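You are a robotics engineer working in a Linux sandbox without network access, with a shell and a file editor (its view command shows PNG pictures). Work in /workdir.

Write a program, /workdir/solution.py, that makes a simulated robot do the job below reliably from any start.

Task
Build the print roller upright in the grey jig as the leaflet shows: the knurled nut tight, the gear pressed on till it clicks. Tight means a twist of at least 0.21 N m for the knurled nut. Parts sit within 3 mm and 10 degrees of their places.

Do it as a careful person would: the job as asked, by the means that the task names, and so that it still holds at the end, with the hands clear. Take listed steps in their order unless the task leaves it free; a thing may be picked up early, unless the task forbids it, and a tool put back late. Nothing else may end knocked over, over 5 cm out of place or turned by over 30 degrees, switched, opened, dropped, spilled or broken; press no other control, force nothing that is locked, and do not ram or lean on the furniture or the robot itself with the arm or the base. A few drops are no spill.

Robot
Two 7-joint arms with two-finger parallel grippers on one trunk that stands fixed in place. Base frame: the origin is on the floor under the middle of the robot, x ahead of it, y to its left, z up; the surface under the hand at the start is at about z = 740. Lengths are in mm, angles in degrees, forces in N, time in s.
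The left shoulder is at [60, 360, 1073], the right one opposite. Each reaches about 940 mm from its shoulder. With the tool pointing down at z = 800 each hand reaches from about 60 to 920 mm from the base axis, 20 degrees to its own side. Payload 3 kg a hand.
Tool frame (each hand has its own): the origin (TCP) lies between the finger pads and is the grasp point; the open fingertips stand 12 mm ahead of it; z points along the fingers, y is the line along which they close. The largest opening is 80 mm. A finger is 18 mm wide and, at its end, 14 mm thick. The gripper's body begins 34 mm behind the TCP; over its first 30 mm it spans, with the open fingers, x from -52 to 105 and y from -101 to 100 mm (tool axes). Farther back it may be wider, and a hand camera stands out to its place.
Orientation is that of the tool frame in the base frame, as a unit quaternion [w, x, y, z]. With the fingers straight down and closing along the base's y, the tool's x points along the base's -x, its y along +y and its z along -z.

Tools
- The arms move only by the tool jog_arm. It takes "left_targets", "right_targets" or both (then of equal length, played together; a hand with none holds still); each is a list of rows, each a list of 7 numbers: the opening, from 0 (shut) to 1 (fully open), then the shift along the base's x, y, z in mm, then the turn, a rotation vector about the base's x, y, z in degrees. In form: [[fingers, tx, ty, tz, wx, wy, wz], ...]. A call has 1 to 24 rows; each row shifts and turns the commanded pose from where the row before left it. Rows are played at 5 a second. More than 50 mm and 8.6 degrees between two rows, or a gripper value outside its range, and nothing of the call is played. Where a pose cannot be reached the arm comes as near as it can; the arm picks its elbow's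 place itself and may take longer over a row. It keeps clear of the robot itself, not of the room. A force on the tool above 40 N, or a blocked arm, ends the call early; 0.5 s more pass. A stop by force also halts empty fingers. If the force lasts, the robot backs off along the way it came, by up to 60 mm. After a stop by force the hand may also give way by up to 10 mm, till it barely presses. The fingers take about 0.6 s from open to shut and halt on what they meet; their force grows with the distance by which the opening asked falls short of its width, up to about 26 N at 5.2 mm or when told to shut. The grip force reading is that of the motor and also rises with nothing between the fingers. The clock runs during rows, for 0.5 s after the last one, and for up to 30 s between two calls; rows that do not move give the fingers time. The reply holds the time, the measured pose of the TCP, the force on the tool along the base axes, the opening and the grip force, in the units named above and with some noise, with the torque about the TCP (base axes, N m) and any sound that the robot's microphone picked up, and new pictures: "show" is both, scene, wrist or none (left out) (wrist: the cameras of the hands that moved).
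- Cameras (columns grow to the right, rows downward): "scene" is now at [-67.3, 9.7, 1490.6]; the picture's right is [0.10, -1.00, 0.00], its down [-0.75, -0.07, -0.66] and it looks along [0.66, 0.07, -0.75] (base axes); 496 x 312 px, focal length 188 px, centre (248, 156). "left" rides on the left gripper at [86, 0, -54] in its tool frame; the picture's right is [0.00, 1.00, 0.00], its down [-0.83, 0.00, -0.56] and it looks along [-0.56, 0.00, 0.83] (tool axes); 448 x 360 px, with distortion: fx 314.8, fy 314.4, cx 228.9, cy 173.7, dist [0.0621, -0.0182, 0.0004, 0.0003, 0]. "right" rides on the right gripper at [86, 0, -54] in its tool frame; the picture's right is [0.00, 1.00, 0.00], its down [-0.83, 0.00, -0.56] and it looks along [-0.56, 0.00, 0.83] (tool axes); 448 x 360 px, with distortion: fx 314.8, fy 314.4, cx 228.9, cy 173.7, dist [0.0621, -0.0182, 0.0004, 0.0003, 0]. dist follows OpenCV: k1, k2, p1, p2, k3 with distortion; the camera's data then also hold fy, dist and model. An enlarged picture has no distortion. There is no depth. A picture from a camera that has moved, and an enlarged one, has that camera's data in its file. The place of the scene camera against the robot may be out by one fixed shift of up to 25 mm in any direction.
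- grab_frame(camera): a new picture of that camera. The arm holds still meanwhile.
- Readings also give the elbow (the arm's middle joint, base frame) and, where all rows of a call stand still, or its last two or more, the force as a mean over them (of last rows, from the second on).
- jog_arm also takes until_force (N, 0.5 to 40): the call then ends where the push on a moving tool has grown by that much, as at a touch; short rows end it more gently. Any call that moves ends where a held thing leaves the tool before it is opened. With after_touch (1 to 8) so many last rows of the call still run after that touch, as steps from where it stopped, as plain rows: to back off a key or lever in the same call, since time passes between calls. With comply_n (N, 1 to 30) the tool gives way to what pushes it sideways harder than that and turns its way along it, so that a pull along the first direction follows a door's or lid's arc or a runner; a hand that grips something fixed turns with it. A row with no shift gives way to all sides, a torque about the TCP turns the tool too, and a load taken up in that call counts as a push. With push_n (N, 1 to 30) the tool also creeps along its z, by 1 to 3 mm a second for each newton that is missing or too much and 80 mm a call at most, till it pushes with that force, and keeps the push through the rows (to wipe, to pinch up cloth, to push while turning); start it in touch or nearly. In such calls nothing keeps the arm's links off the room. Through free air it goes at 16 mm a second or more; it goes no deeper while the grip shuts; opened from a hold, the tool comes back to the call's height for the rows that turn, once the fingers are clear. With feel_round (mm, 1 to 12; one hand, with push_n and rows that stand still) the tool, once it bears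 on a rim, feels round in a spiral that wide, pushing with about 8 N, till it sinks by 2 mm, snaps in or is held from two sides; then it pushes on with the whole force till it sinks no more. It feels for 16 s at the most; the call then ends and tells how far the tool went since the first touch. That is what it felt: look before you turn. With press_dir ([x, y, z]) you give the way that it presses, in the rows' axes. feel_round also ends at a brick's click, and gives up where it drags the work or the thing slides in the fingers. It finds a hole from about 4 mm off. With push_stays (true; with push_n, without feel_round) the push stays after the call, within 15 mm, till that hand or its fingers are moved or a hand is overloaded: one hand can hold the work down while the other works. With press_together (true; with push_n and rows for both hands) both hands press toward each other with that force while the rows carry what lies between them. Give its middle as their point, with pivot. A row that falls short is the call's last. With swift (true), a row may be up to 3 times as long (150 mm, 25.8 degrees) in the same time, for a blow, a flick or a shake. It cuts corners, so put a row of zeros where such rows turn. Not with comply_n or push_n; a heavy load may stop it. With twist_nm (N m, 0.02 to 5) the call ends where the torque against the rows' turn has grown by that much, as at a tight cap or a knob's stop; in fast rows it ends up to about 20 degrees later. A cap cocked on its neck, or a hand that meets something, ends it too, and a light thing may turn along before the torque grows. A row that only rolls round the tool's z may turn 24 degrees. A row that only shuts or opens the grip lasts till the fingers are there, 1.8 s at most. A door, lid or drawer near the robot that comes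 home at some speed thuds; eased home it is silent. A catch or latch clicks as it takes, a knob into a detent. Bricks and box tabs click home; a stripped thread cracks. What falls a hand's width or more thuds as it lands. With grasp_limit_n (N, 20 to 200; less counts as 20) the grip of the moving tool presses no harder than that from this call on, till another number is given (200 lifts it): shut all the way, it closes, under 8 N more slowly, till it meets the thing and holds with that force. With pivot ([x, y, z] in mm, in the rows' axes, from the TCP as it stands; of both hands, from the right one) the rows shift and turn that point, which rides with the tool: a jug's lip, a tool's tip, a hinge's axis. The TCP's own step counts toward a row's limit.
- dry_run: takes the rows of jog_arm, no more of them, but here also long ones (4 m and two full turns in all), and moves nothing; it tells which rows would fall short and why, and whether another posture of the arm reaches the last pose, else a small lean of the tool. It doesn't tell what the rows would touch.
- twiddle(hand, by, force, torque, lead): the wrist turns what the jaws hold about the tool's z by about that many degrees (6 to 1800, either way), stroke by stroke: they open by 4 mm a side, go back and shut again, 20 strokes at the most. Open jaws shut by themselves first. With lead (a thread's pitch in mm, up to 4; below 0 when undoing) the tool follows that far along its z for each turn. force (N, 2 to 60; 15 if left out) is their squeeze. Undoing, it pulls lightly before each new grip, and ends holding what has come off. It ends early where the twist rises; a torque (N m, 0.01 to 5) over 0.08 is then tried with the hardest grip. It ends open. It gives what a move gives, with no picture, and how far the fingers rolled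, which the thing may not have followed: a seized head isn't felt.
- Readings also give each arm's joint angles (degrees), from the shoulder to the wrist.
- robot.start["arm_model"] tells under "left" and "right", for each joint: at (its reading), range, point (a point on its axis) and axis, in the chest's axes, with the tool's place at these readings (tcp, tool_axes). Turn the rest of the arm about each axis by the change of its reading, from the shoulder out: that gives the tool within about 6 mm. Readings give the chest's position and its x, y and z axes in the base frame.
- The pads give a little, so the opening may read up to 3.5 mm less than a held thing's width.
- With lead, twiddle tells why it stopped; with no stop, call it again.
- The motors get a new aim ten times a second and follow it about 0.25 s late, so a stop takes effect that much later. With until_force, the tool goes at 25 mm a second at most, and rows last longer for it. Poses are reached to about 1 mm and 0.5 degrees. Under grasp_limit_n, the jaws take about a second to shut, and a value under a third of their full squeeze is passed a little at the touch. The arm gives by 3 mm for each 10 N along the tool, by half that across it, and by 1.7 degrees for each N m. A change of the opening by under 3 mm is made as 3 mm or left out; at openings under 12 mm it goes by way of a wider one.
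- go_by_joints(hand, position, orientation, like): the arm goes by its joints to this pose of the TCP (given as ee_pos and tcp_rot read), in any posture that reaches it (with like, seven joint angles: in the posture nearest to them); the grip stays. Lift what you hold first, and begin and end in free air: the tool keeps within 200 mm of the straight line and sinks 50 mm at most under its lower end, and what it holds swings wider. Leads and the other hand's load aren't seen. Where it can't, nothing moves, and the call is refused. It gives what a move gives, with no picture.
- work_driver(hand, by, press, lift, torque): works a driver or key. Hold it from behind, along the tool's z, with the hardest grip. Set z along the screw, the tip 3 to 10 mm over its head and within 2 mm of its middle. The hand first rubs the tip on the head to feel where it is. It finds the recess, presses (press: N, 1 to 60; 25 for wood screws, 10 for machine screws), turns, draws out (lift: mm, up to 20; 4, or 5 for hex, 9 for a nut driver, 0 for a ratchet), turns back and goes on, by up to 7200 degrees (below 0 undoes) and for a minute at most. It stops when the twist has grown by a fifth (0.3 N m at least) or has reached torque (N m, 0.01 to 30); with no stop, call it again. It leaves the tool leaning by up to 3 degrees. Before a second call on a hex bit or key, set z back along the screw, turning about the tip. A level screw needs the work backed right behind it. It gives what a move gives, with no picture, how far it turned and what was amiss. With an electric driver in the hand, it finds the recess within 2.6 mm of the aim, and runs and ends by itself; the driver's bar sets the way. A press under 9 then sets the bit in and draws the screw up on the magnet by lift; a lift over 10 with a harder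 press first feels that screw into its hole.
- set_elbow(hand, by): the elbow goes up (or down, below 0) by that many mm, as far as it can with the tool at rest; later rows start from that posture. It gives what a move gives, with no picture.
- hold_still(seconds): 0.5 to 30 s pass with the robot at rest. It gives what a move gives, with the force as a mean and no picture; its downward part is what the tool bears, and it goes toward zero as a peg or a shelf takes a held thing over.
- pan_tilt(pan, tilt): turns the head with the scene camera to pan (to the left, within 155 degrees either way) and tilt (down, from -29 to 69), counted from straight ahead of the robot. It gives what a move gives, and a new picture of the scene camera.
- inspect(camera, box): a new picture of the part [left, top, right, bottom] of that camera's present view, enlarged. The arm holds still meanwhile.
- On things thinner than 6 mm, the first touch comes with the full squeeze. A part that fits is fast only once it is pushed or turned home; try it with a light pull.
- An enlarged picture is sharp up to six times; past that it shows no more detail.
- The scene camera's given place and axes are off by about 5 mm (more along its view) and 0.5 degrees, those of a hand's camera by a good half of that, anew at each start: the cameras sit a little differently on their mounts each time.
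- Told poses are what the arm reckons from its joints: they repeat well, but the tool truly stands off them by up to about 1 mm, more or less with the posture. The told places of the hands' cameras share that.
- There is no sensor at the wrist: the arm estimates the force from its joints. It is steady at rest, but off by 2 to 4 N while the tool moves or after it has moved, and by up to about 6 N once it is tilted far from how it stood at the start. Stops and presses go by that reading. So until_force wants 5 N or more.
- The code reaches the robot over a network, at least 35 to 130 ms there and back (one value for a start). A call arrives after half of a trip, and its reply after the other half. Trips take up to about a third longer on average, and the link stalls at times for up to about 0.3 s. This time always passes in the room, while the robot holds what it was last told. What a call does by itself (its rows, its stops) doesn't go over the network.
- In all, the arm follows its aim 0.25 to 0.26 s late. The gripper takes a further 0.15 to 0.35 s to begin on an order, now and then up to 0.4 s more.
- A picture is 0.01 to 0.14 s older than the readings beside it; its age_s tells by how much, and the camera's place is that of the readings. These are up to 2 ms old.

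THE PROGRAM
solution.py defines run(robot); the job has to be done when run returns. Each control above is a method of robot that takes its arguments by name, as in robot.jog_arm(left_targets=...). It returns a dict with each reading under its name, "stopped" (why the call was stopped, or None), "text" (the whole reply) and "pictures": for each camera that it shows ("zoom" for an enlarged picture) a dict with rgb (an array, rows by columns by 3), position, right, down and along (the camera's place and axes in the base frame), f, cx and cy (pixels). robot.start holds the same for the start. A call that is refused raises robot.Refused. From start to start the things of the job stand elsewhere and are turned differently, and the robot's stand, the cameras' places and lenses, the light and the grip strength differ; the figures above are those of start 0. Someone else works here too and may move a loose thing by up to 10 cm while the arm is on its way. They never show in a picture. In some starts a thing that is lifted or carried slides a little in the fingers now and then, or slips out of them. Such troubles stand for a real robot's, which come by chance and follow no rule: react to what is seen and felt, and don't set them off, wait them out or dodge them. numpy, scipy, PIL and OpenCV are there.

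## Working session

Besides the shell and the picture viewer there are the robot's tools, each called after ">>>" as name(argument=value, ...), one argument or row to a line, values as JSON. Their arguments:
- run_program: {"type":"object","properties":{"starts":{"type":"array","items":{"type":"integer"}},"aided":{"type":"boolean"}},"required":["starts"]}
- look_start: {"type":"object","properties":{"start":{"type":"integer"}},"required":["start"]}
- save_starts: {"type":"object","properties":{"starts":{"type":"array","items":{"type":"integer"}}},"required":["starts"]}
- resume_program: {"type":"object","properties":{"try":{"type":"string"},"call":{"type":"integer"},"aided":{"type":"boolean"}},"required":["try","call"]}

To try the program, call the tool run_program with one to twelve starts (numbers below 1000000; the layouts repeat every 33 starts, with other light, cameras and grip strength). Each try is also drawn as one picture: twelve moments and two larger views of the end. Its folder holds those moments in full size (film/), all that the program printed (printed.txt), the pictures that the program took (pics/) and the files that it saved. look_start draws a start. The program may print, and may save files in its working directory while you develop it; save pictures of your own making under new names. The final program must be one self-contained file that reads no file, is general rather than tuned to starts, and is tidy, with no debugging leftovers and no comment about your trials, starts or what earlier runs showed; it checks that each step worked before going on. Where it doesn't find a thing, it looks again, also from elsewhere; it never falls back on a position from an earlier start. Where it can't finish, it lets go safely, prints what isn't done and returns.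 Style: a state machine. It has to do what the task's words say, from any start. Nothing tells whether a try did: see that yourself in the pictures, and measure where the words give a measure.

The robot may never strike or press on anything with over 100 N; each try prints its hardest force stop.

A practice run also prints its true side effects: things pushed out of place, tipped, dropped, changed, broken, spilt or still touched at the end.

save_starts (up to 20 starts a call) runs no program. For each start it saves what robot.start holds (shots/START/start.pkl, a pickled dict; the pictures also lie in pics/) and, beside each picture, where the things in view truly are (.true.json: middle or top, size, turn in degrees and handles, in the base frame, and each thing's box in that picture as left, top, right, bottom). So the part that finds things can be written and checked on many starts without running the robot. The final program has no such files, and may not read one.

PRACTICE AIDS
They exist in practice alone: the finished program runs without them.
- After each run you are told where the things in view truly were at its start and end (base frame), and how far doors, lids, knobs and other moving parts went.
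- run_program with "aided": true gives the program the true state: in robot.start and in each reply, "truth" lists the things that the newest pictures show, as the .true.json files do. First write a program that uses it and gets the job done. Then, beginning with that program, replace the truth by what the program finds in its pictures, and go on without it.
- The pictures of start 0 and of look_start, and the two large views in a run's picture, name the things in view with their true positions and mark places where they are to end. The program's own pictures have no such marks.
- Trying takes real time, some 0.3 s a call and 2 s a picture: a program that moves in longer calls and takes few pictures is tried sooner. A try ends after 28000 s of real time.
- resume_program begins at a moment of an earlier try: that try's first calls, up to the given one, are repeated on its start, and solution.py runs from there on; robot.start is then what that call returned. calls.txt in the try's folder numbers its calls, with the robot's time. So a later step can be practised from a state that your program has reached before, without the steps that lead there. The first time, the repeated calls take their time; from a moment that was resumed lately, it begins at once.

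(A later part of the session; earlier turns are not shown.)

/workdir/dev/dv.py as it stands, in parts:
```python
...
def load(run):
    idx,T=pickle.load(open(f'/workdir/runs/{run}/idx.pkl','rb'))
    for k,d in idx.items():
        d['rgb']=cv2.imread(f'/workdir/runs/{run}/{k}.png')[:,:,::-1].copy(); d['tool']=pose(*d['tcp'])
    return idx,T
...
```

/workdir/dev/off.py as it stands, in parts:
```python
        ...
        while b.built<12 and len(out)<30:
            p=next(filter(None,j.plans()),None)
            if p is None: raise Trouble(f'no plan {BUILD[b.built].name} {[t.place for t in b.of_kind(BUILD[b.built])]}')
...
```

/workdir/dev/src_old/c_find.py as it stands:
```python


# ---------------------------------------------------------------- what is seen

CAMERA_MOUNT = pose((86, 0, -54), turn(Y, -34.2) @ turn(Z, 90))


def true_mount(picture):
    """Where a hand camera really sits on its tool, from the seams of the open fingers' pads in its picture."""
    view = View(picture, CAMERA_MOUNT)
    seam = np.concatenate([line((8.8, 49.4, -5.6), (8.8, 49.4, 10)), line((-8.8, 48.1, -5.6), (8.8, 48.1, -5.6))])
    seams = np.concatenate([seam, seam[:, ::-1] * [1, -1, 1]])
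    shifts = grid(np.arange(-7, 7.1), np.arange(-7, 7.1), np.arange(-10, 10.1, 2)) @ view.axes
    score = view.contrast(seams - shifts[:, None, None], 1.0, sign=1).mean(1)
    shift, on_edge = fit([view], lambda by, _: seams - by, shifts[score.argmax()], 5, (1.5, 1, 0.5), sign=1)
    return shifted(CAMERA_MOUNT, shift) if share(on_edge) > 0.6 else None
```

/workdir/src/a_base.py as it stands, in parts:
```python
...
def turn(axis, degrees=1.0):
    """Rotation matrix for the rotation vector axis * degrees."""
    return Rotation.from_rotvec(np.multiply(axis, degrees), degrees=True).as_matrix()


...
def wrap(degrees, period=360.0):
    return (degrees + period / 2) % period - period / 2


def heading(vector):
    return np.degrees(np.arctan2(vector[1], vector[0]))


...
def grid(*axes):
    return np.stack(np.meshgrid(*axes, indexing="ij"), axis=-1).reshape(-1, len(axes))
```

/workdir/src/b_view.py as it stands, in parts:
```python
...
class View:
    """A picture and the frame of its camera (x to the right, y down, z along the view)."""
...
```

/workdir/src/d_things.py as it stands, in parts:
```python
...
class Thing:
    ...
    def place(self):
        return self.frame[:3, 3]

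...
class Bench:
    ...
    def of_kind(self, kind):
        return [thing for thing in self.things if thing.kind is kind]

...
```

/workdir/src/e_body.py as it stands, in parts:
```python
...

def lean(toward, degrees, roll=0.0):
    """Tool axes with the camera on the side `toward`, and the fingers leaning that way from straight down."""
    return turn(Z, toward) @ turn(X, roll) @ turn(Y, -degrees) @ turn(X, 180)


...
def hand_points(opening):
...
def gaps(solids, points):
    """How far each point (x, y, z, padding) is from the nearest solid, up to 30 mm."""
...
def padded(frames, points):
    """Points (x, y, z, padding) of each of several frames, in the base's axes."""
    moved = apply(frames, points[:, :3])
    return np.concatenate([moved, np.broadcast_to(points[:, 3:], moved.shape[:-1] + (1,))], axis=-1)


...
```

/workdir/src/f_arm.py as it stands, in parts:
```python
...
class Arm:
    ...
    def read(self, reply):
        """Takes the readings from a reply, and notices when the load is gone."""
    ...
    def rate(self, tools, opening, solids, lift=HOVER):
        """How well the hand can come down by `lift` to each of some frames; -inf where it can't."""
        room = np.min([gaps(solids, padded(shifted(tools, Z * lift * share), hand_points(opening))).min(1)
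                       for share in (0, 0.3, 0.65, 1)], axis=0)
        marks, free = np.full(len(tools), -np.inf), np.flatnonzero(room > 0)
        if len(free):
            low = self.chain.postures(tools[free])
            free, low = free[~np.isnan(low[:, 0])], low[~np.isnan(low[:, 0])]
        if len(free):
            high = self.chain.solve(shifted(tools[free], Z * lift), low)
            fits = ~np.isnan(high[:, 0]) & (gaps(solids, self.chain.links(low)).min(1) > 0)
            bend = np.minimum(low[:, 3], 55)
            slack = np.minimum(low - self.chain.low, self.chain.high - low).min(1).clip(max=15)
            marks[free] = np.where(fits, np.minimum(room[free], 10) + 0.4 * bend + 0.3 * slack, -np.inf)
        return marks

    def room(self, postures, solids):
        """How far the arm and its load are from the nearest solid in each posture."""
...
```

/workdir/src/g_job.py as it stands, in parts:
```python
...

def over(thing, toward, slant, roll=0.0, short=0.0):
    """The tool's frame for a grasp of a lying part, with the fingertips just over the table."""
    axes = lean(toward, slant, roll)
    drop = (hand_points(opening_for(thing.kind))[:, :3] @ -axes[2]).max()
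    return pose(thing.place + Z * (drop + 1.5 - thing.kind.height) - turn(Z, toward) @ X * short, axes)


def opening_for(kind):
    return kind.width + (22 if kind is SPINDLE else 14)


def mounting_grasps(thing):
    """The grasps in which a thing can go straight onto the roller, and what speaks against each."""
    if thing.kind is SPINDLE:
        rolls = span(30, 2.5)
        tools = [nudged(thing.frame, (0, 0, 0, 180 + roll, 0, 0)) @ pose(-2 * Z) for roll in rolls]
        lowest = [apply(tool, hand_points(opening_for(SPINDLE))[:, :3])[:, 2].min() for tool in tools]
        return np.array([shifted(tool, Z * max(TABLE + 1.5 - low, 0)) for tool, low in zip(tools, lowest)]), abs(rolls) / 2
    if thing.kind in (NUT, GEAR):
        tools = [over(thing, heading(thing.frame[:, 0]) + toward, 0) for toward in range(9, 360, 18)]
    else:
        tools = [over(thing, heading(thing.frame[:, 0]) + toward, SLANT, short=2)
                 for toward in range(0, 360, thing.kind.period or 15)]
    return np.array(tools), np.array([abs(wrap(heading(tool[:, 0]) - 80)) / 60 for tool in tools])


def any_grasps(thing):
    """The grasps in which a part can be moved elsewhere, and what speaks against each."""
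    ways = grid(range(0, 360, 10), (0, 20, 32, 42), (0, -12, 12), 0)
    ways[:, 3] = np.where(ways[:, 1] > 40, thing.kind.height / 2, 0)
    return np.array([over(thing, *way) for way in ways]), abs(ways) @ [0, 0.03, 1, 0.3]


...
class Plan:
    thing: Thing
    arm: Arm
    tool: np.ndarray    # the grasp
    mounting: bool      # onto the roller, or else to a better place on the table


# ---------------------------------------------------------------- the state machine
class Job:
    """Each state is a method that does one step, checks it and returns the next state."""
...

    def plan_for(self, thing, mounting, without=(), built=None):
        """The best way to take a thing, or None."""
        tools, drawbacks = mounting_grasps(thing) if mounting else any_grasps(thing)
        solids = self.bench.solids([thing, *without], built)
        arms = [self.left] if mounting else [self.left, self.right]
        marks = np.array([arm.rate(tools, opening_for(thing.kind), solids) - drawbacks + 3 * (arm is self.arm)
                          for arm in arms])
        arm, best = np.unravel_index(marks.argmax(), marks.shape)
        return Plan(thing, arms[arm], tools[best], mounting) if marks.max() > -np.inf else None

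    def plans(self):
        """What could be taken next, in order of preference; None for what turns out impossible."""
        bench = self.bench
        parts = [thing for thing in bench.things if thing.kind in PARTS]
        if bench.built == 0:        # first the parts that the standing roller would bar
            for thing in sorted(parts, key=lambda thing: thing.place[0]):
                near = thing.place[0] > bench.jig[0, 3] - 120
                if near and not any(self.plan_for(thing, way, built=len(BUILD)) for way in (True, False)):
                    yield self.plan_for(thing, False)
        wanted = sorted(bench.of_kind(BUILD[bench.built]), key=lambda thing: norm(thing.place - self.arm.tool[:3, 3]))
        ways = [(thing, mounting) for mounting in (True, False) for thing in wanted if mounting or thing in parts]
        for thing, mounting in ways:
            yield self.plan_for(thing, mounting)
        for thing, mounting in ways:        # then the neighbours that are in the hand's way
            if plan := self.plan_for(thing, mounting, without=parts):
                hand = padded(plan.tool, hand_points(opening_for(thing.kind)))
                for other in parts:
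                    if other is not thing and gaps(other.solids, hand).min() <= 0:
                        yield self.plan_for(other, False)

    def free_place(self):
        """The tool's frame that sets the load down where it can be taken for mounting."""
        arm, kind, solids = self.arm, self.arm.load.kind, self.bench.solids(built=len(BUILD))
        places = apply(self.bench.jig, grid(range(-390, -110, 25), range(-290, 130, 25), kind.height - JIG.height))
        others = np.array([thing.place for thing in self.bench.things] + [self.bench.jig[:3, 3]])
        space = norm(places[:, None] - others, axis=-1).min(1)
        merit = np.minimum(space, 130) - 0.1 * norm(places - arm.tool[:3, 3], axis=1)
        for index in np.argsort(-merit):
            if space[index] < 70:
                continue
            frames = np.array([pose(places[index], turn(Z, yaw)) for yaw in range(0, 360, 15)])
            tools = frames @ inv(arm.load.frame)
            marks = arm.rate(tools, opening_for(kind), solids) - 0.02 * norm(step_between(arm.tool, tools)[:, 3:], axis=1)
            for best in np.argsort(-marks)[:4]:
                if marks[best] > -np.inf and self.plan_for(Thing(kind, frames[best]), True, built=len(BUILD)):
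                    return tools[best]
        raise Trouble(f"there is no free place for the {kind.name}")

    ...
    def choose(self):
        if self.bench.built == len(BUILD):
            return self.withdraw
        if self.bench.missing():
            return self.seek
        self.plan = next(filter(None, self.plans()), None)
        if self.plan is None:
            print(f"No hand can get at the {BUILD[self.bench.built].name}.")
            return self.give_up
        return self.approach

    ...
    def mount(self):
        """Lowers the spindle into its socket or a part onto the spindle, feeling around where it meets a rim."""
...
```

```bash
cd /workdir && python - <<'EOF'
s=open('src/g_job.py').read()
s=s.replace('''    ways = grid(range(0, 360, 10), (0, 20, 32, 42), (0, -12, 12), 0)
    ways[:, 3] = np.where(ways[:, 1] > 40, thing.kind.height / 2, 0)
    return np.array([over(thing, *way) for way in ways]), abs(ways) @ [0, 0.03, 1, 0.3]
''','''    ways = [(toward, *way) for toward in range(0, 360, 10)
            for way in ((0, 0), (15, 0), (28, 0), (40, 2), (45, thing.kind.height / 2))]
    return np.array([over(thing, *way) for way in ways]), np.dot(ways, [0, 0.02, 0.3])
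''')
s=s.replace("def over(thing, toward, slant, roll=0.0, short=0.0):","def over(thing, toward, slant, short=0.0):").replace("axes = lean(toward, slant, roll)","axes = lean(toward, slant)")
s=s.replace('''    mounting: bool      # onto the roller, or else to a better place on the table
''','''    mounting: bool      # onto the roller, or else to a better place on the table
    mark: float         # how easy it is; -inf if it is impossible
''')
a=s.index("    def plan_for("); b=s.index("    def free_place")
s=s[:a]+'''    def plan_for(self, thing, mounting, without=(), built=None):
        """The best way to take a thing."""
        tools, drawbacks = mounting_grasps(thing) if mounting else any_grasps(thing)
        solids = self.bench.solids([thing, *without], built)
        arms = {self.left: 0} if mounting else {self.left: 6, self.right: 10}       # with the bother they mean
        marks = np.array([arm.rate(tools, opening_for(thing.kind), solids) - drawbacks - arms[arm] for arm in arms])
        arm, best = np.unravel_index(marks.argmax(), marks.shape)
        return Plan(thing, list(arms)[arm], tools[best], mounting, marks.max())

    def plans(self):
        """What might be taken next, in order of preference."""
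        bench = self.bench
        parts = sorted((thing for thing in bench.things if thing.kind in PARTS), key=lambda thing: thing.place[0])
        for thing in parts:         # first the parts that the standing roller would make hard to get at
            if bench.built == 0 and thing.place[0] > bench.jig[0, 3] - 100:
                now = self.plan_for(thing, False)
                if all(now.mark > self.plan_for(thing, way, built=len(BUILD)).mark + 1 for way in (True, False)):
                    yield now
        ways = [(thing, mounting) for mounting in (True, False) for thing in bench.of_kind(BUILD[bench.built])
                if mounting or thing in parts]
        yield max((self.plan_for(*way) for way in ways), key=lambda plan: plan.mark)
        for thing, mounting in ways:        # at last the neighbours that are in the hand's way
            plan = self.plan_for(thing, mounting, without=parts)
            hand = padded(plan.tool, hand_points(opening_for(thing.kind)))
            for other in parts:
                if plan.mark > -np.inf and other is not thing and gaps(other.solids, hand).min() <= 0:
                    yield self.plan_for(other, False)

'''+s[b:]
s=s.replace("if marks[best] > -np.inf and self.plan_for(Thing(kind, frames[best]), True, built=len(BUILD)):","if marks[best] > -np.inf and self.plan_for(Thing(kind, frames[best]), True, built=len(BUILD)).mark > -4:")
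s=s.replace("self.plan = next(filter(None, self.plans()), None)","self.plan = next((plan for plan in self.plans() if plan.mark > -np.inf), None)")
s=s.replace("abs(rolls) / 2","abs(rolls) / 1.5")
open('src/g_job.py','w').write(s)
s=open('src/f_arm.py').read()
s=s.replace('''            bend = np.minimum(low[:, 3], 55)
            slack = np.minimum(low - self.chain.low, self.chain.high - low).min(1).clip(max=15)
            marks[free] = np.where(fits, np.minimum(room[free], 10) + 0.4 * bend + 0.3 * slack, -np.inf)
''','''            slack = np.minimum(low - self.chain.low, self.chain.high - low).min(1)
            wants = (np.array([[8], [50], [15]]) - [room[free], low[:, 3], slack]).clip(min=0)     # room, bend, slack
            marks[free] = np.where(fits, [-0.2, -0.02, -0.02] @ wants ** 2, -np.inf)
''').replace("How well the hand can come down by `lift` to each of some frames; -inf where it can't.","How well the hand can come down by `lift` to each of some frames: 0 with ease, -inf not at all.")
open('src/f_arm.py','w').write(s)
s=open('src/e_body.py').read()
s=s.replace("def lean(toward, degrees, roll=0.0):","def lean(toward, degrees):").replace("turn(Z, toward) @ turn(X, roll) @ turn(Y","turn(Z, toward) @ turn(Y")
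open('src/e_body.py','w').write(s)
s=open('dev/off.py').read()
s=s.replace("p=next(filter(None,j.plans()),None)","p=next((p for p in j.plans() if p.mark>-np.inf),None)")
open('dev/off.py','w').write(s)
EOF
cat > dev/wrap.py <<'EOF'


# ======== development logging
import time as _t
np.set_printoptions(precision=1, suppress=True, linewidth=200)
_NM={'bearer':DISC,'red print':RED,'blue print':BLUE,'white sp':SPACER,'knurled':NUT,'black dr':GEAR,'square sp':SPINDLE}
class _Rob:
    def __init__(s,r): s.r=r; s.start=r.start; s.Refused=r.Refused; s.n=0; s.t=0; s.truth=[]; s.log=open('log.txt','w'); s.pics={}
    def __getattr__(s,name):
        f=getattr(s.r,name)
        def g(**k):
            r=f(**k); s.n+=1; s.t=r.get('time_s',s.t)
            if r.get('truth') and r.get('pictures'): s.truth=r['truth']
            ex={a:b for a,b in r.items() if b and (a in('stopped','heard','fingers rolled','strokes') or 'reach' in a or 'short' in a)}
            if ex or name in('set_elbow',): s.say('   ',name,{a:b for a,b in k.items() if 'targets' not in a},ex,r.get('left_ee_pos'),r.get('left_contact_force'),r.get('left_wrist_torque'))
            return r
        return g
    def say(s,*a): print(f'{s.n} {s.t:.0f}s',*a,file=s.log,flush=True)
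def _true(rob,kind,place):
    ts=[t for t in rob.truth if any(t['name'].startswith(n) and k is kind for n,k in _NM.items())]
    if ts:
        t=min(ts,key=lambda t:norm(t['centre']-place)); return f"true {t['centre']} yaw {wrap(t['yaw'],90)} tilt {t['tilt']}"
    return ''
def _fr(f): return f"{f[:3,3]} az{heading(f[:,0]):.1f} up{f[:3,2]*57.3}"
def _patch(cls,name,after):
    f=getattr(cls,name)
    def g(self,*a,**k):
        t0=_t.process_time()
        try: r=f(self,*a,**k)
        except Trouble as e: self.robot.say('!!',name,e); raise
        after(self,r,a,_t.process_time()-t0); return r
    g.__name__=name; setattr(cls,name,g)
_patch(Arm,'route',lambda s,r,a,t: setattr(s,'_r',r))
_patch(Arm,'travel',lambda s,r,a,t: s.robot.say('    travel',s.side,len(s._r),s.tool[:3,3],s.posture.astype(int),(s.posture-s._r[-1]).astype(int),f'{t:.1f}'))
_patch(Arm,'feel',lambda s,r,a,t: s.robot.say('    feel',f'{r:.1f}',s.tool[:3,3]))
_patch(Arm,'grip',lambda s,r,a,t: s.robot.say('    grip',s.width,s.load.frame[:3,3]))
_patch(Job,'measure_load',lambda s,r,a,t: s.robot.say('  load',r,_last[-1][1],s.arm.load.frame[:3,3],_fr(s.arm.tool@s.arm.load.frame),_true(s.robot,s.arm.load.kind,s.arm.tool[:3,3])))
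_patch(Job,'choose',lambda s,r,a,t: s.robot.say('choose',s.bench.built,r.__name__,s.plan and (s.plan.thing.kind.name,s.plan.arm.side,s.plan.mounting,round(float(s.plan.mark),1),_fr(s.plan.tool)),len(s.bench.things),f'{t:.1f}'))
_patch(Job,'approach',lambda s,r,a,t: s.robot.say('  approach',r.__name__,_fr(s.plan.thing.frame),_true(s.robot,s.plan.thing.kind,s.plan.thing.place)))
_patch(Job,'survey',lambda s,r,a,t: s.robot.say('survey',_fr(s.bench.jig),_fr(s.bench.leaflet),[(t.kind.name[:3],t.place[:2].astype(int).tolist()) for t in s.bench.things],f'{t:.1f}'))
_patch(Job,'locate_socket',lambda s,r,a,t: s.robot.say('socket',_fr(s.bench.jig),_last[-1][1],s.left.mount[:3,3]))
_patch(Job,'inspect',lambda s,r,a,t: s.robot.say('  inspect',s.bench.built,_fr(_last[-1][0]),_last[-1][1]))
_last=[]; _settle=settle
def settle(*a,**k):
    f,s=_settle(*a,**k); _last[:]=[(f,round(float(s),2))]; return f,s
_V=View.__init__; _views=[]
def _vi(self,picture,camera,**k):
    _V(self,picture,camera,**k)
    if not k: _views.append((_R[0].n,{a:b for a,b in picture.items() if a!='rgb'},camera,_R[0].truth))
View.__init__=_vi; _R=[]
def run(robot):
    import pickle
    r=_Rob(robot); _R[:]=[r]
    try: Job(r).run()
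    finally: pickle.dump(_views,open('views.pkl','wb'))
EOF
cat > mk.sh <<'EOF'
#!/bin/bash
cd /workdir; cat src/*.py > solution.py; [ "$1" = final ] || cat dev/wrap.py >> solution.py; python -c "import ast;ast.parse(open('solution.py').read())"; wc -l solution.py
EOF
chmod +x mk.sh; ./mk.sh
```

```text
1143 solution.py
```

>>> run_program(
  starts=[4],
  aided=true,
)

```text
start 4: the program ran to its end; ended at 579 s after 286 calls; force stops 0; side effects: none; picture: runs/027_start4/film.png
truly, at the start (base frame, mm): square spindle middle [713.0, 320.0, 769.0], turned 0.0 degrees; bearer disc middle [489.0, 127.0, 744.0], turned 69.0 degrees; red print ring middle [384.0, 183.0, 750.0], turned -166.0 degrees; white spacer middle [314.0, 168.0, 744.0], turned 158.0 degrees; blue print ring middle [607.0, 243.0, 750.0], turned -23.0 degrees; white spacer middle [355.0, 256.0, 744.0], turned -36.0 degrees; red print ring middle [733.0, 55.0, 750.0], turned -104.0 degrees; white spacer middle [833.0, 230.0, 744.0], turned 29.0 degrees; blue print ring middle [649.0, -2.0, 750.0], turned -39.0 degrees; bearer disc middle [503.0, 23.0, 744.0], turned -111.0 degrees; knurled nut middle [610.0, 125.0, 746.0], turned 102.0 degrees; black drive gear middle [484.0, 243.0, 745.0], turned 110.0 degrees; leaflet middle [664.0, 457.0, 873.0], turned 1.0 degrees
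truly, at the end (base frame, mm): square spindle middle [715.0, 185.0, 840.0], turned 1.0 degrees; bearer disc middle [489.0, 127.0, 744.0], turned 69.0 degrees; red print ring middle [384.0, 183.0, 750.0], turned -166.0 degrees; white spacer middle [715.0, 184.0, 837.0], turned 98.0 degrees; blue print ring middle [607.0, 243.0, 750.0], turned -23.0 degrees; white spacer middle [355.0, 256.0, 744.0], turned -36.0 degrees; red print ring middle [715.0, 185.0, 794.0], turned -179.0 degrees; blue print ring middle [715.0, 185.0, 823.0], turned -89.0 degrees; knurled nut middle [610.0, 125.0, 746.0], turned 102.0 degrees; black drive gear middle [484.0, 243.0, 745.0], turned 110.0 degrees
approach: the left hand fell short of its way
approach: the left hand fell short of its way
approach: the left hand fell short of its way
approach: the left hand finds no clear way
approach: the left hand finds no clear way
approach: the left hand finds no clear way
approach: the left hand finds no clear way
approach: the left hand finds no clear way
approach: the left hand finds no clear way
approach: the left hand finds no clear way
approach: the left hand finds no clear way
approach: the left hand finds no clear way
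approach: the left hand finds no clear way
approach: the left hand finds no clear way
approach: the left hand finds no clear way
approach: the left hand finds no clear way
approach: the left hand finds no clear way
approach: the left hand finds no clear way
approach: the left hand finds no clear way
approach: the left hand finds no clear way
approach: the left hand finds no clear way
approach: the left hand finds no clear way
approach: the left hand finds no clear way
approach: the left hand finds no clear way
approach: the left hand finds no clear way
give_up: the left arm was stopped: stopped in row 15 (left hand): the arm was blocked (forearm on something outside); the commanded pose is now the measured one
Not done: red ring, white spacer, blue ring, bearer disc, knurled nut, gear
```

```bash
cd /workdir && ls && cat mk.sh && cat src/a_base.py src/b_view.py src/c_find.py
```

```text
dev
mk.sh
pics
runs
shots
solution.py
src
start0
#!/bin/bash
cd /workdir; cat src/*.py > solution.py; [ "$1" = final ] || cat dev/wrap.py >> solution.py; python -c "import ast;ast.parse(open('solution.py').read())"; wc -l solution.py
"""Builds the print roller upright in its jig: spindle, discs, rings and spacers, knurled nut, drive gear."""
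import itertools
from dataclasses import dataclass, field
from functools import cache

import cv2
import numpy as np
from numpy.linalg import inv, norm
from scipy.optimize import least_squares
from scipy.spatial.transform import Rotation

TABLE = 740.0
X, Y, Z = np.eye(3)


# ---------------------------------------------------------------- geometry (mm and degrees; frames are 4 x 4)

def turn(axis, degrees=1.0):
    """Rotation matrix for the rotation vector axis * degrees."""
    return Rotation.from_rotvec(np.multiply(axis, degrees), degrees=True).as_matrix()


def pose(place=(0, 0, 0), axes=np.eye(3)):
    frame = np.zeros(np.shape(place)[:-1] + (4, 4))
    frame[..., :3, :3], frame[..., :3, 3], frame[..., 3, 3] = axes, place, 1
    return frame


def shifted(frame, by):
    """The frame moved along the base's axes."""
    return pose(by) @ frame


def nudged(frame, by):
    """The frame moved along (by[:3]) and turned about (by[3:]) its own axes."""
    by = np.asarray(by, float)
    return frame @ pose(by[..., :3], turn(by[..., 3:]))


def step_between(start, end):
    """The shift and the rotation vector, in the base's axes, that lead from one frame to another."""
    spin = Rotation.from_matrix(end[..., :3, :3] @ np.swapaxes(start[..., :3, :3], -1, -2))
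    return np.concatenate([end[..., :3, 3] - start[..., :3, 3], spin.as_rotvec(degrees=True)], axis=-1)


def apply(frames, points):
    """Points given in a frame, or in each of several frames, in the base's axes."""
    moved = np.reshape(points, (-1, 3)) @ np.swapaxes(frames[..., :3, :3], -1, -2) + frames[..., None, :3, 3]
    return moved.reshape(frames.shape[:-2] + np.shape(points))


def unit(vectors):
    return vectors / np.maximum(norm(vectors, axis=-1, keepdims=True), 1e-9)


def wrap(degrees, period=360.0):
    return (degrees + period / 2) % period - period / 2


def heading(vector):
    return np.degrees(np.arctan2(vector[1], vector[0]))


def span(reach, step):
    return np.arange(-reach, reach + 1e-6, step)


def grid(*axes):
    return np.stack(np.meshgrid(*axes, indexing="ij"), axis=-1).reshape(-1, len(axes))


# ---------------------------------------------------------------- outlines and their fit to pictures
# An outline is an array (n, 2, 3) of short edge pieces: a point, and a second one just along the edge.

def line(start, end, count=10):
    start, end = np.array(start, float), np.array(end, float)
    points = start + np.linspace(0.12, 0.88, count)[:, None] * (end - start)
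    return np.stack([points, points + 0.1 * unit(end - start)], axis=1)


def polygon(corners, count=10):
    return np.concatenate([line(a, b, count) for a, b in zip(corners, np.roll(corners, -1, axis=0))])


def square(side, height=0.0, count=8):
    return polygon([(x * side / 2, y * side / 2, height) for x, y in ((1, -1), (1, 1), (-1, 1), (-1, -1))], count)


def circle(diameter, height=0.0, count=48):
    angles = np.linspace(0, 2 * np.pi, count, endpoint=False)[:, None] + [0, 0.002]
    return np.stack([diameter / 2 * np.cos(angles), diameter / 2 * np.sin(angles), 0 * angles + height], axis=-1)


class View:
    """A picture and the frame of its camera (x to the right, y down, z along the view)."""

    def __init__(self, picture, camera, fingers_hide=True):
        self.fingers_hide = fingers_hide
        self.image = cv2.GaussianBlur(np.asarray(picture["rgb"], np.float32), (0, 0), 0.8)
        self.size = np.array(self.image.shape[1::-1])
        self.axes, self.place = camera[:3, :3].T, camera[:3, 3]
        self.focal = np.array([picture["f"], picture.get("fy") or picture["f"]])
        self.centre = np.array([picture["cx"], picture["cy"]]) - 0.5
        self.radial = np.zeros(2) if picture.get("dist") is None else picture["dist"][:2]

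    def depth(self, points):
        return np.maximum((points - self.place) @ self.axes[2], 1.0)

    def project(self, points):
        flat = (points - self.place) @ self.axes[:2].T / self.depth(points)[..., None]
        spread = np.minimum((flat ** 2).sum(-1, keepdims=True), 1.5)
        return flat * (1 + self.radial[0] * spread + self.radial[1] * spread ** 2) * self.focal + self.centre

    def holds(self, pixels):
        """Whether pixels lie in the picture, and not in its lower corners, which the open fingers cover."""
        sight = (pixels - self.centre) / self.focal
        covered = (abs(sight[..., 0]) > 0.36) & (sight[..., 1] > 0.27) & self.fingers_hide
        return ((pixels > 2) & (pixels < self.size - 3)).all(-1) & ~covered

    def shows(self, points):
        return self.holds(self.project(points))

    def sample(self, pixels):
        places = pixels.astype(np.float32).reshape(len(pixels), -1, 2)
        colours = cv2.remap(self.image, places, None, cv2.INTER_CUBIC, borderMode=cv2.BORDER_REPLICATE)
        return colours.reshape(*pixels.shape[:-1], 3).clip(0)

    def colour(self, points):
        return np.median(self.sample(self.project(points)), axis=0)

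    def at_height(self, point, height):
        """Where the line of sight through a point has the given height."""
        return self.place + (point - self.place) * (height - self.place[2]) / (point[2] - self.place[2])

    def crossings(self, outline):
        """Pixels of an outline, the directions across it (to its right) and the pixels per mm there."""
        pixels = self.project(outline)
        along = unit(pixels[..., 1, :] - pixels[..., 0, :])
        return pixels[..., 0, :], along[..., ::-1] * [-1, 1], self.focal[0] / self.depth(outline[..., 0, :])

    def contrast(self, outline, gap, sign=0):
        """How clearly (up to 1) the colour changes over `gap` mm to each side of an outline's pieces."""
        pixels, across, scale = self.crossings(outline)
        step = across * (gap * scale)[..., None]
        left, right = self.sample(pixels - step), self.sample(pixels + step)
        clarity = np.tanh(6 * colour_step(right - left, sign) / (40 + (left + right).mean(-1)))
        return clarity * self.holds(pixels)

    def nearest_edges(self, outline, reach, sign):
        """For each piece the best edge within `reach` mm: its pixel, its normal per mm, and a weight."""
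        pixels, across, scale = self.crossings(outline)
        reach = max(reach * np.median(scale), 2.0)
        offsets = np.arange(-np.ceil(reach) - 1, np.ceil(reach) + 1.1, 0.5)
        rays = pixels[:, None] + across[:, None] * offsets[:, None]
        profile = sum(self.sample(rays + side * across[:, None, ::-1] * [1, -1]) for side in (-1.5, 0, 1.5)) / 3
        slope = colour_step(profile[:, 2:] - profile[:, :-2], sign).clip(0)
        before, here, after, offsets = slope[:, :-2], slope[:, 1:-1], slope[:, 2:], offsets[2:-2]
        merit = (here >= before) * (here >= after) * np.sqrt(here) * np.exp(-(offsets / reach) ** 2)
        best = np.arange(len(pixels)), merit.argmax(1)
        bend = (before - 2 * here + after)[best] - 1e-6
        offset = offsets[best[1]] + 0.25 * ((before - after)[best] / bend).clip(-1, 1)
        weight = (here[best] / 5).clip(0, 1) * (merit[best] > 0) * self.holds(pixels)
        return pixels + across * offset[:, None], across / scale[:, None], weight


def colour_step(change, sign):
    """Size of a change in colour; with a sign, only the change in brightness in that sense."""
    return sign * change.mean(-1) if sign else np.sqrt((change ** 2).mean(-1))


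def search(views, outline, frame, nudges, gap, sign=0):
    """Of the frame's nudged variants, the one that puts an outline on the clearest edges, and its score."""
    frames = nudged(frame, nudges)
    trials = apply(frames, outline)
    scores = sum(view.contrast(trials, gap, sign).mean(1) for view in views)
    return frames[scores.argmax()], scores.max()


def settle(views, outline, frame, spread, reaches=(2, 1.2, 0.7, 0.5), sign=0):
    """Nudges a frame, each way by about its `spread` at most, until an outline lies on edges in the views.

    Returns the frame and the share of the outline's visible pieces that lie on an edge."""
    nudge = np.zeros(6)
    for reach in reaches:
        placed = apply(nudged(frame, nudge * spread), outline)
        edges = [view.nearest_edges(placed, reach, sign) for view in views]
        weights = np.concatenate([weight for _, _, weight in edges])

        def misses(trial):
            points = apply(nudged(frame, trial * spread), outline[:, 0])
            return np.concatenate([((view.project(points) - pixels) * normals).sum(1)
                                   for view, (pixels, normals, _) in zip(views, edges)])

        nudge = least_squares(lambda trial: np.r_[misses(trial) * weights * 5 / reach, trial],
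                              nudge, loss="cauchy", max_nfev=12).x
    pixel = np.concatenate([view.depth(placed[:, 0]) / view.focal[0] for view in views])
    shown = sum(view.shows(placed[:, 0]).sum() for view in views)
    on_edge = (abs(misses(nudge)) < 0.25 + 0.5 * pixel) & (weights > 0.3)
    return nudged(frame, nudge * spread), on_edge.sum() / max(shown, len(outline) / 2)


class TopView:
    """The directions of the edges in a picture, laid out flat on the table at one cell per mm."""

    def __init__(self, view, reach=360):
        self.view = view
        self.corner = view.at_height(view.place + view.axes[2], TABLE) - [reach, reach, 0]
        cells = np.arange(2 * reach)
        points = (self.corner + grid(cells, cells, [0])).reshape(2 * reach, 2 * reach, 3)
        shade = cv2.GaussianBlur(np.log(view.sample(view.project(points)) + 25), (0, 0), 1.5)
        slope = cv2.Sobel(shade, -1, 0, 1) + 1j * cv2.Sobel(shade, -1, 1, 0)
        strongest = cv2.dilate((abs(slope) ** 2).sum(-1), np.ones((5, 5)))
        edges = (slope ** 2).sum(-1) / (strongest + 0.04) * view.shows(points)
        self.edges = np.float32(edges.real), np.float32(edges.imag)

    def matches(self, outline, least):
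        """Scores (up to 1) and shifts along the table with which a level outline lies on edges."""
        eye, height = self.view.place, outline[0, 0, 2]
        cells = np.rint(outline[:, 0, :2] * (eye[2] - TABLE) / (eye[2] - height)).astype(int)
        half = abs(cells).max()
        stencil = np.zeros((2 * half + 1,) * 2, np.complex64)
        np.add.at(stencil, tuple(cells.T + half), -(unit(outline[:, 1] - outline[:, 0]) @ [1, 1j, 0]) ** 2)
        score = sum(cv2.filter2D(edges, -1, part / len(cells), borderType=cv2.BORDER_CONSTANT)
                    for edges, part in zip(self.edges, (stencil.real, stencil.imag)))
        peaks = np.argwhere((score > least) & (score == cv2.dilate(score, np.ones((25, 25)))))
        return [(score[x, y], self.view.at_height(self.corner + [x, y, 0], height) * [1, 1, 0]) for x, y in peaks]


CAMERA_MOUNT = pose((86, 0, -54), turn(Y, -34.2) @ turn(Z, 90))


def true_mount(picture):
    """Where a hand camera really sits on its tool, from the seams of the open fingers' pads in its picture."""
    view = View(picture, CAMERA_MOUNT, fingers_hide=False)
    seam = np.concatenate([line((8.8, 49.4, -5.6), (8.8, 49.4, 10)), line((-8.8, 48.1, -5.6), (8.8, 48.1, -5.6))])
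    seams = np.concatenate([seam, seam[:, ::-1] * [1, -1, 1]])
    seams = apply(inv(CAMERA_MOUNT), seams)
    seen, _ = search([view], seams, CAMERA_MOUNT, grid(span(7, 1), span(7, 1), span(10, 2), 0, 0, 0), 1.0, sign=1)
    seen, share = settle([view], seams, seen, (5, 5, 5, 0, 0, 0), (1.5, 1, 0.5), sign=1)
    return CAMERA_MOUNT @ inv(seen) @ CAMERA_MOUNT if share > 0.6 else None
```

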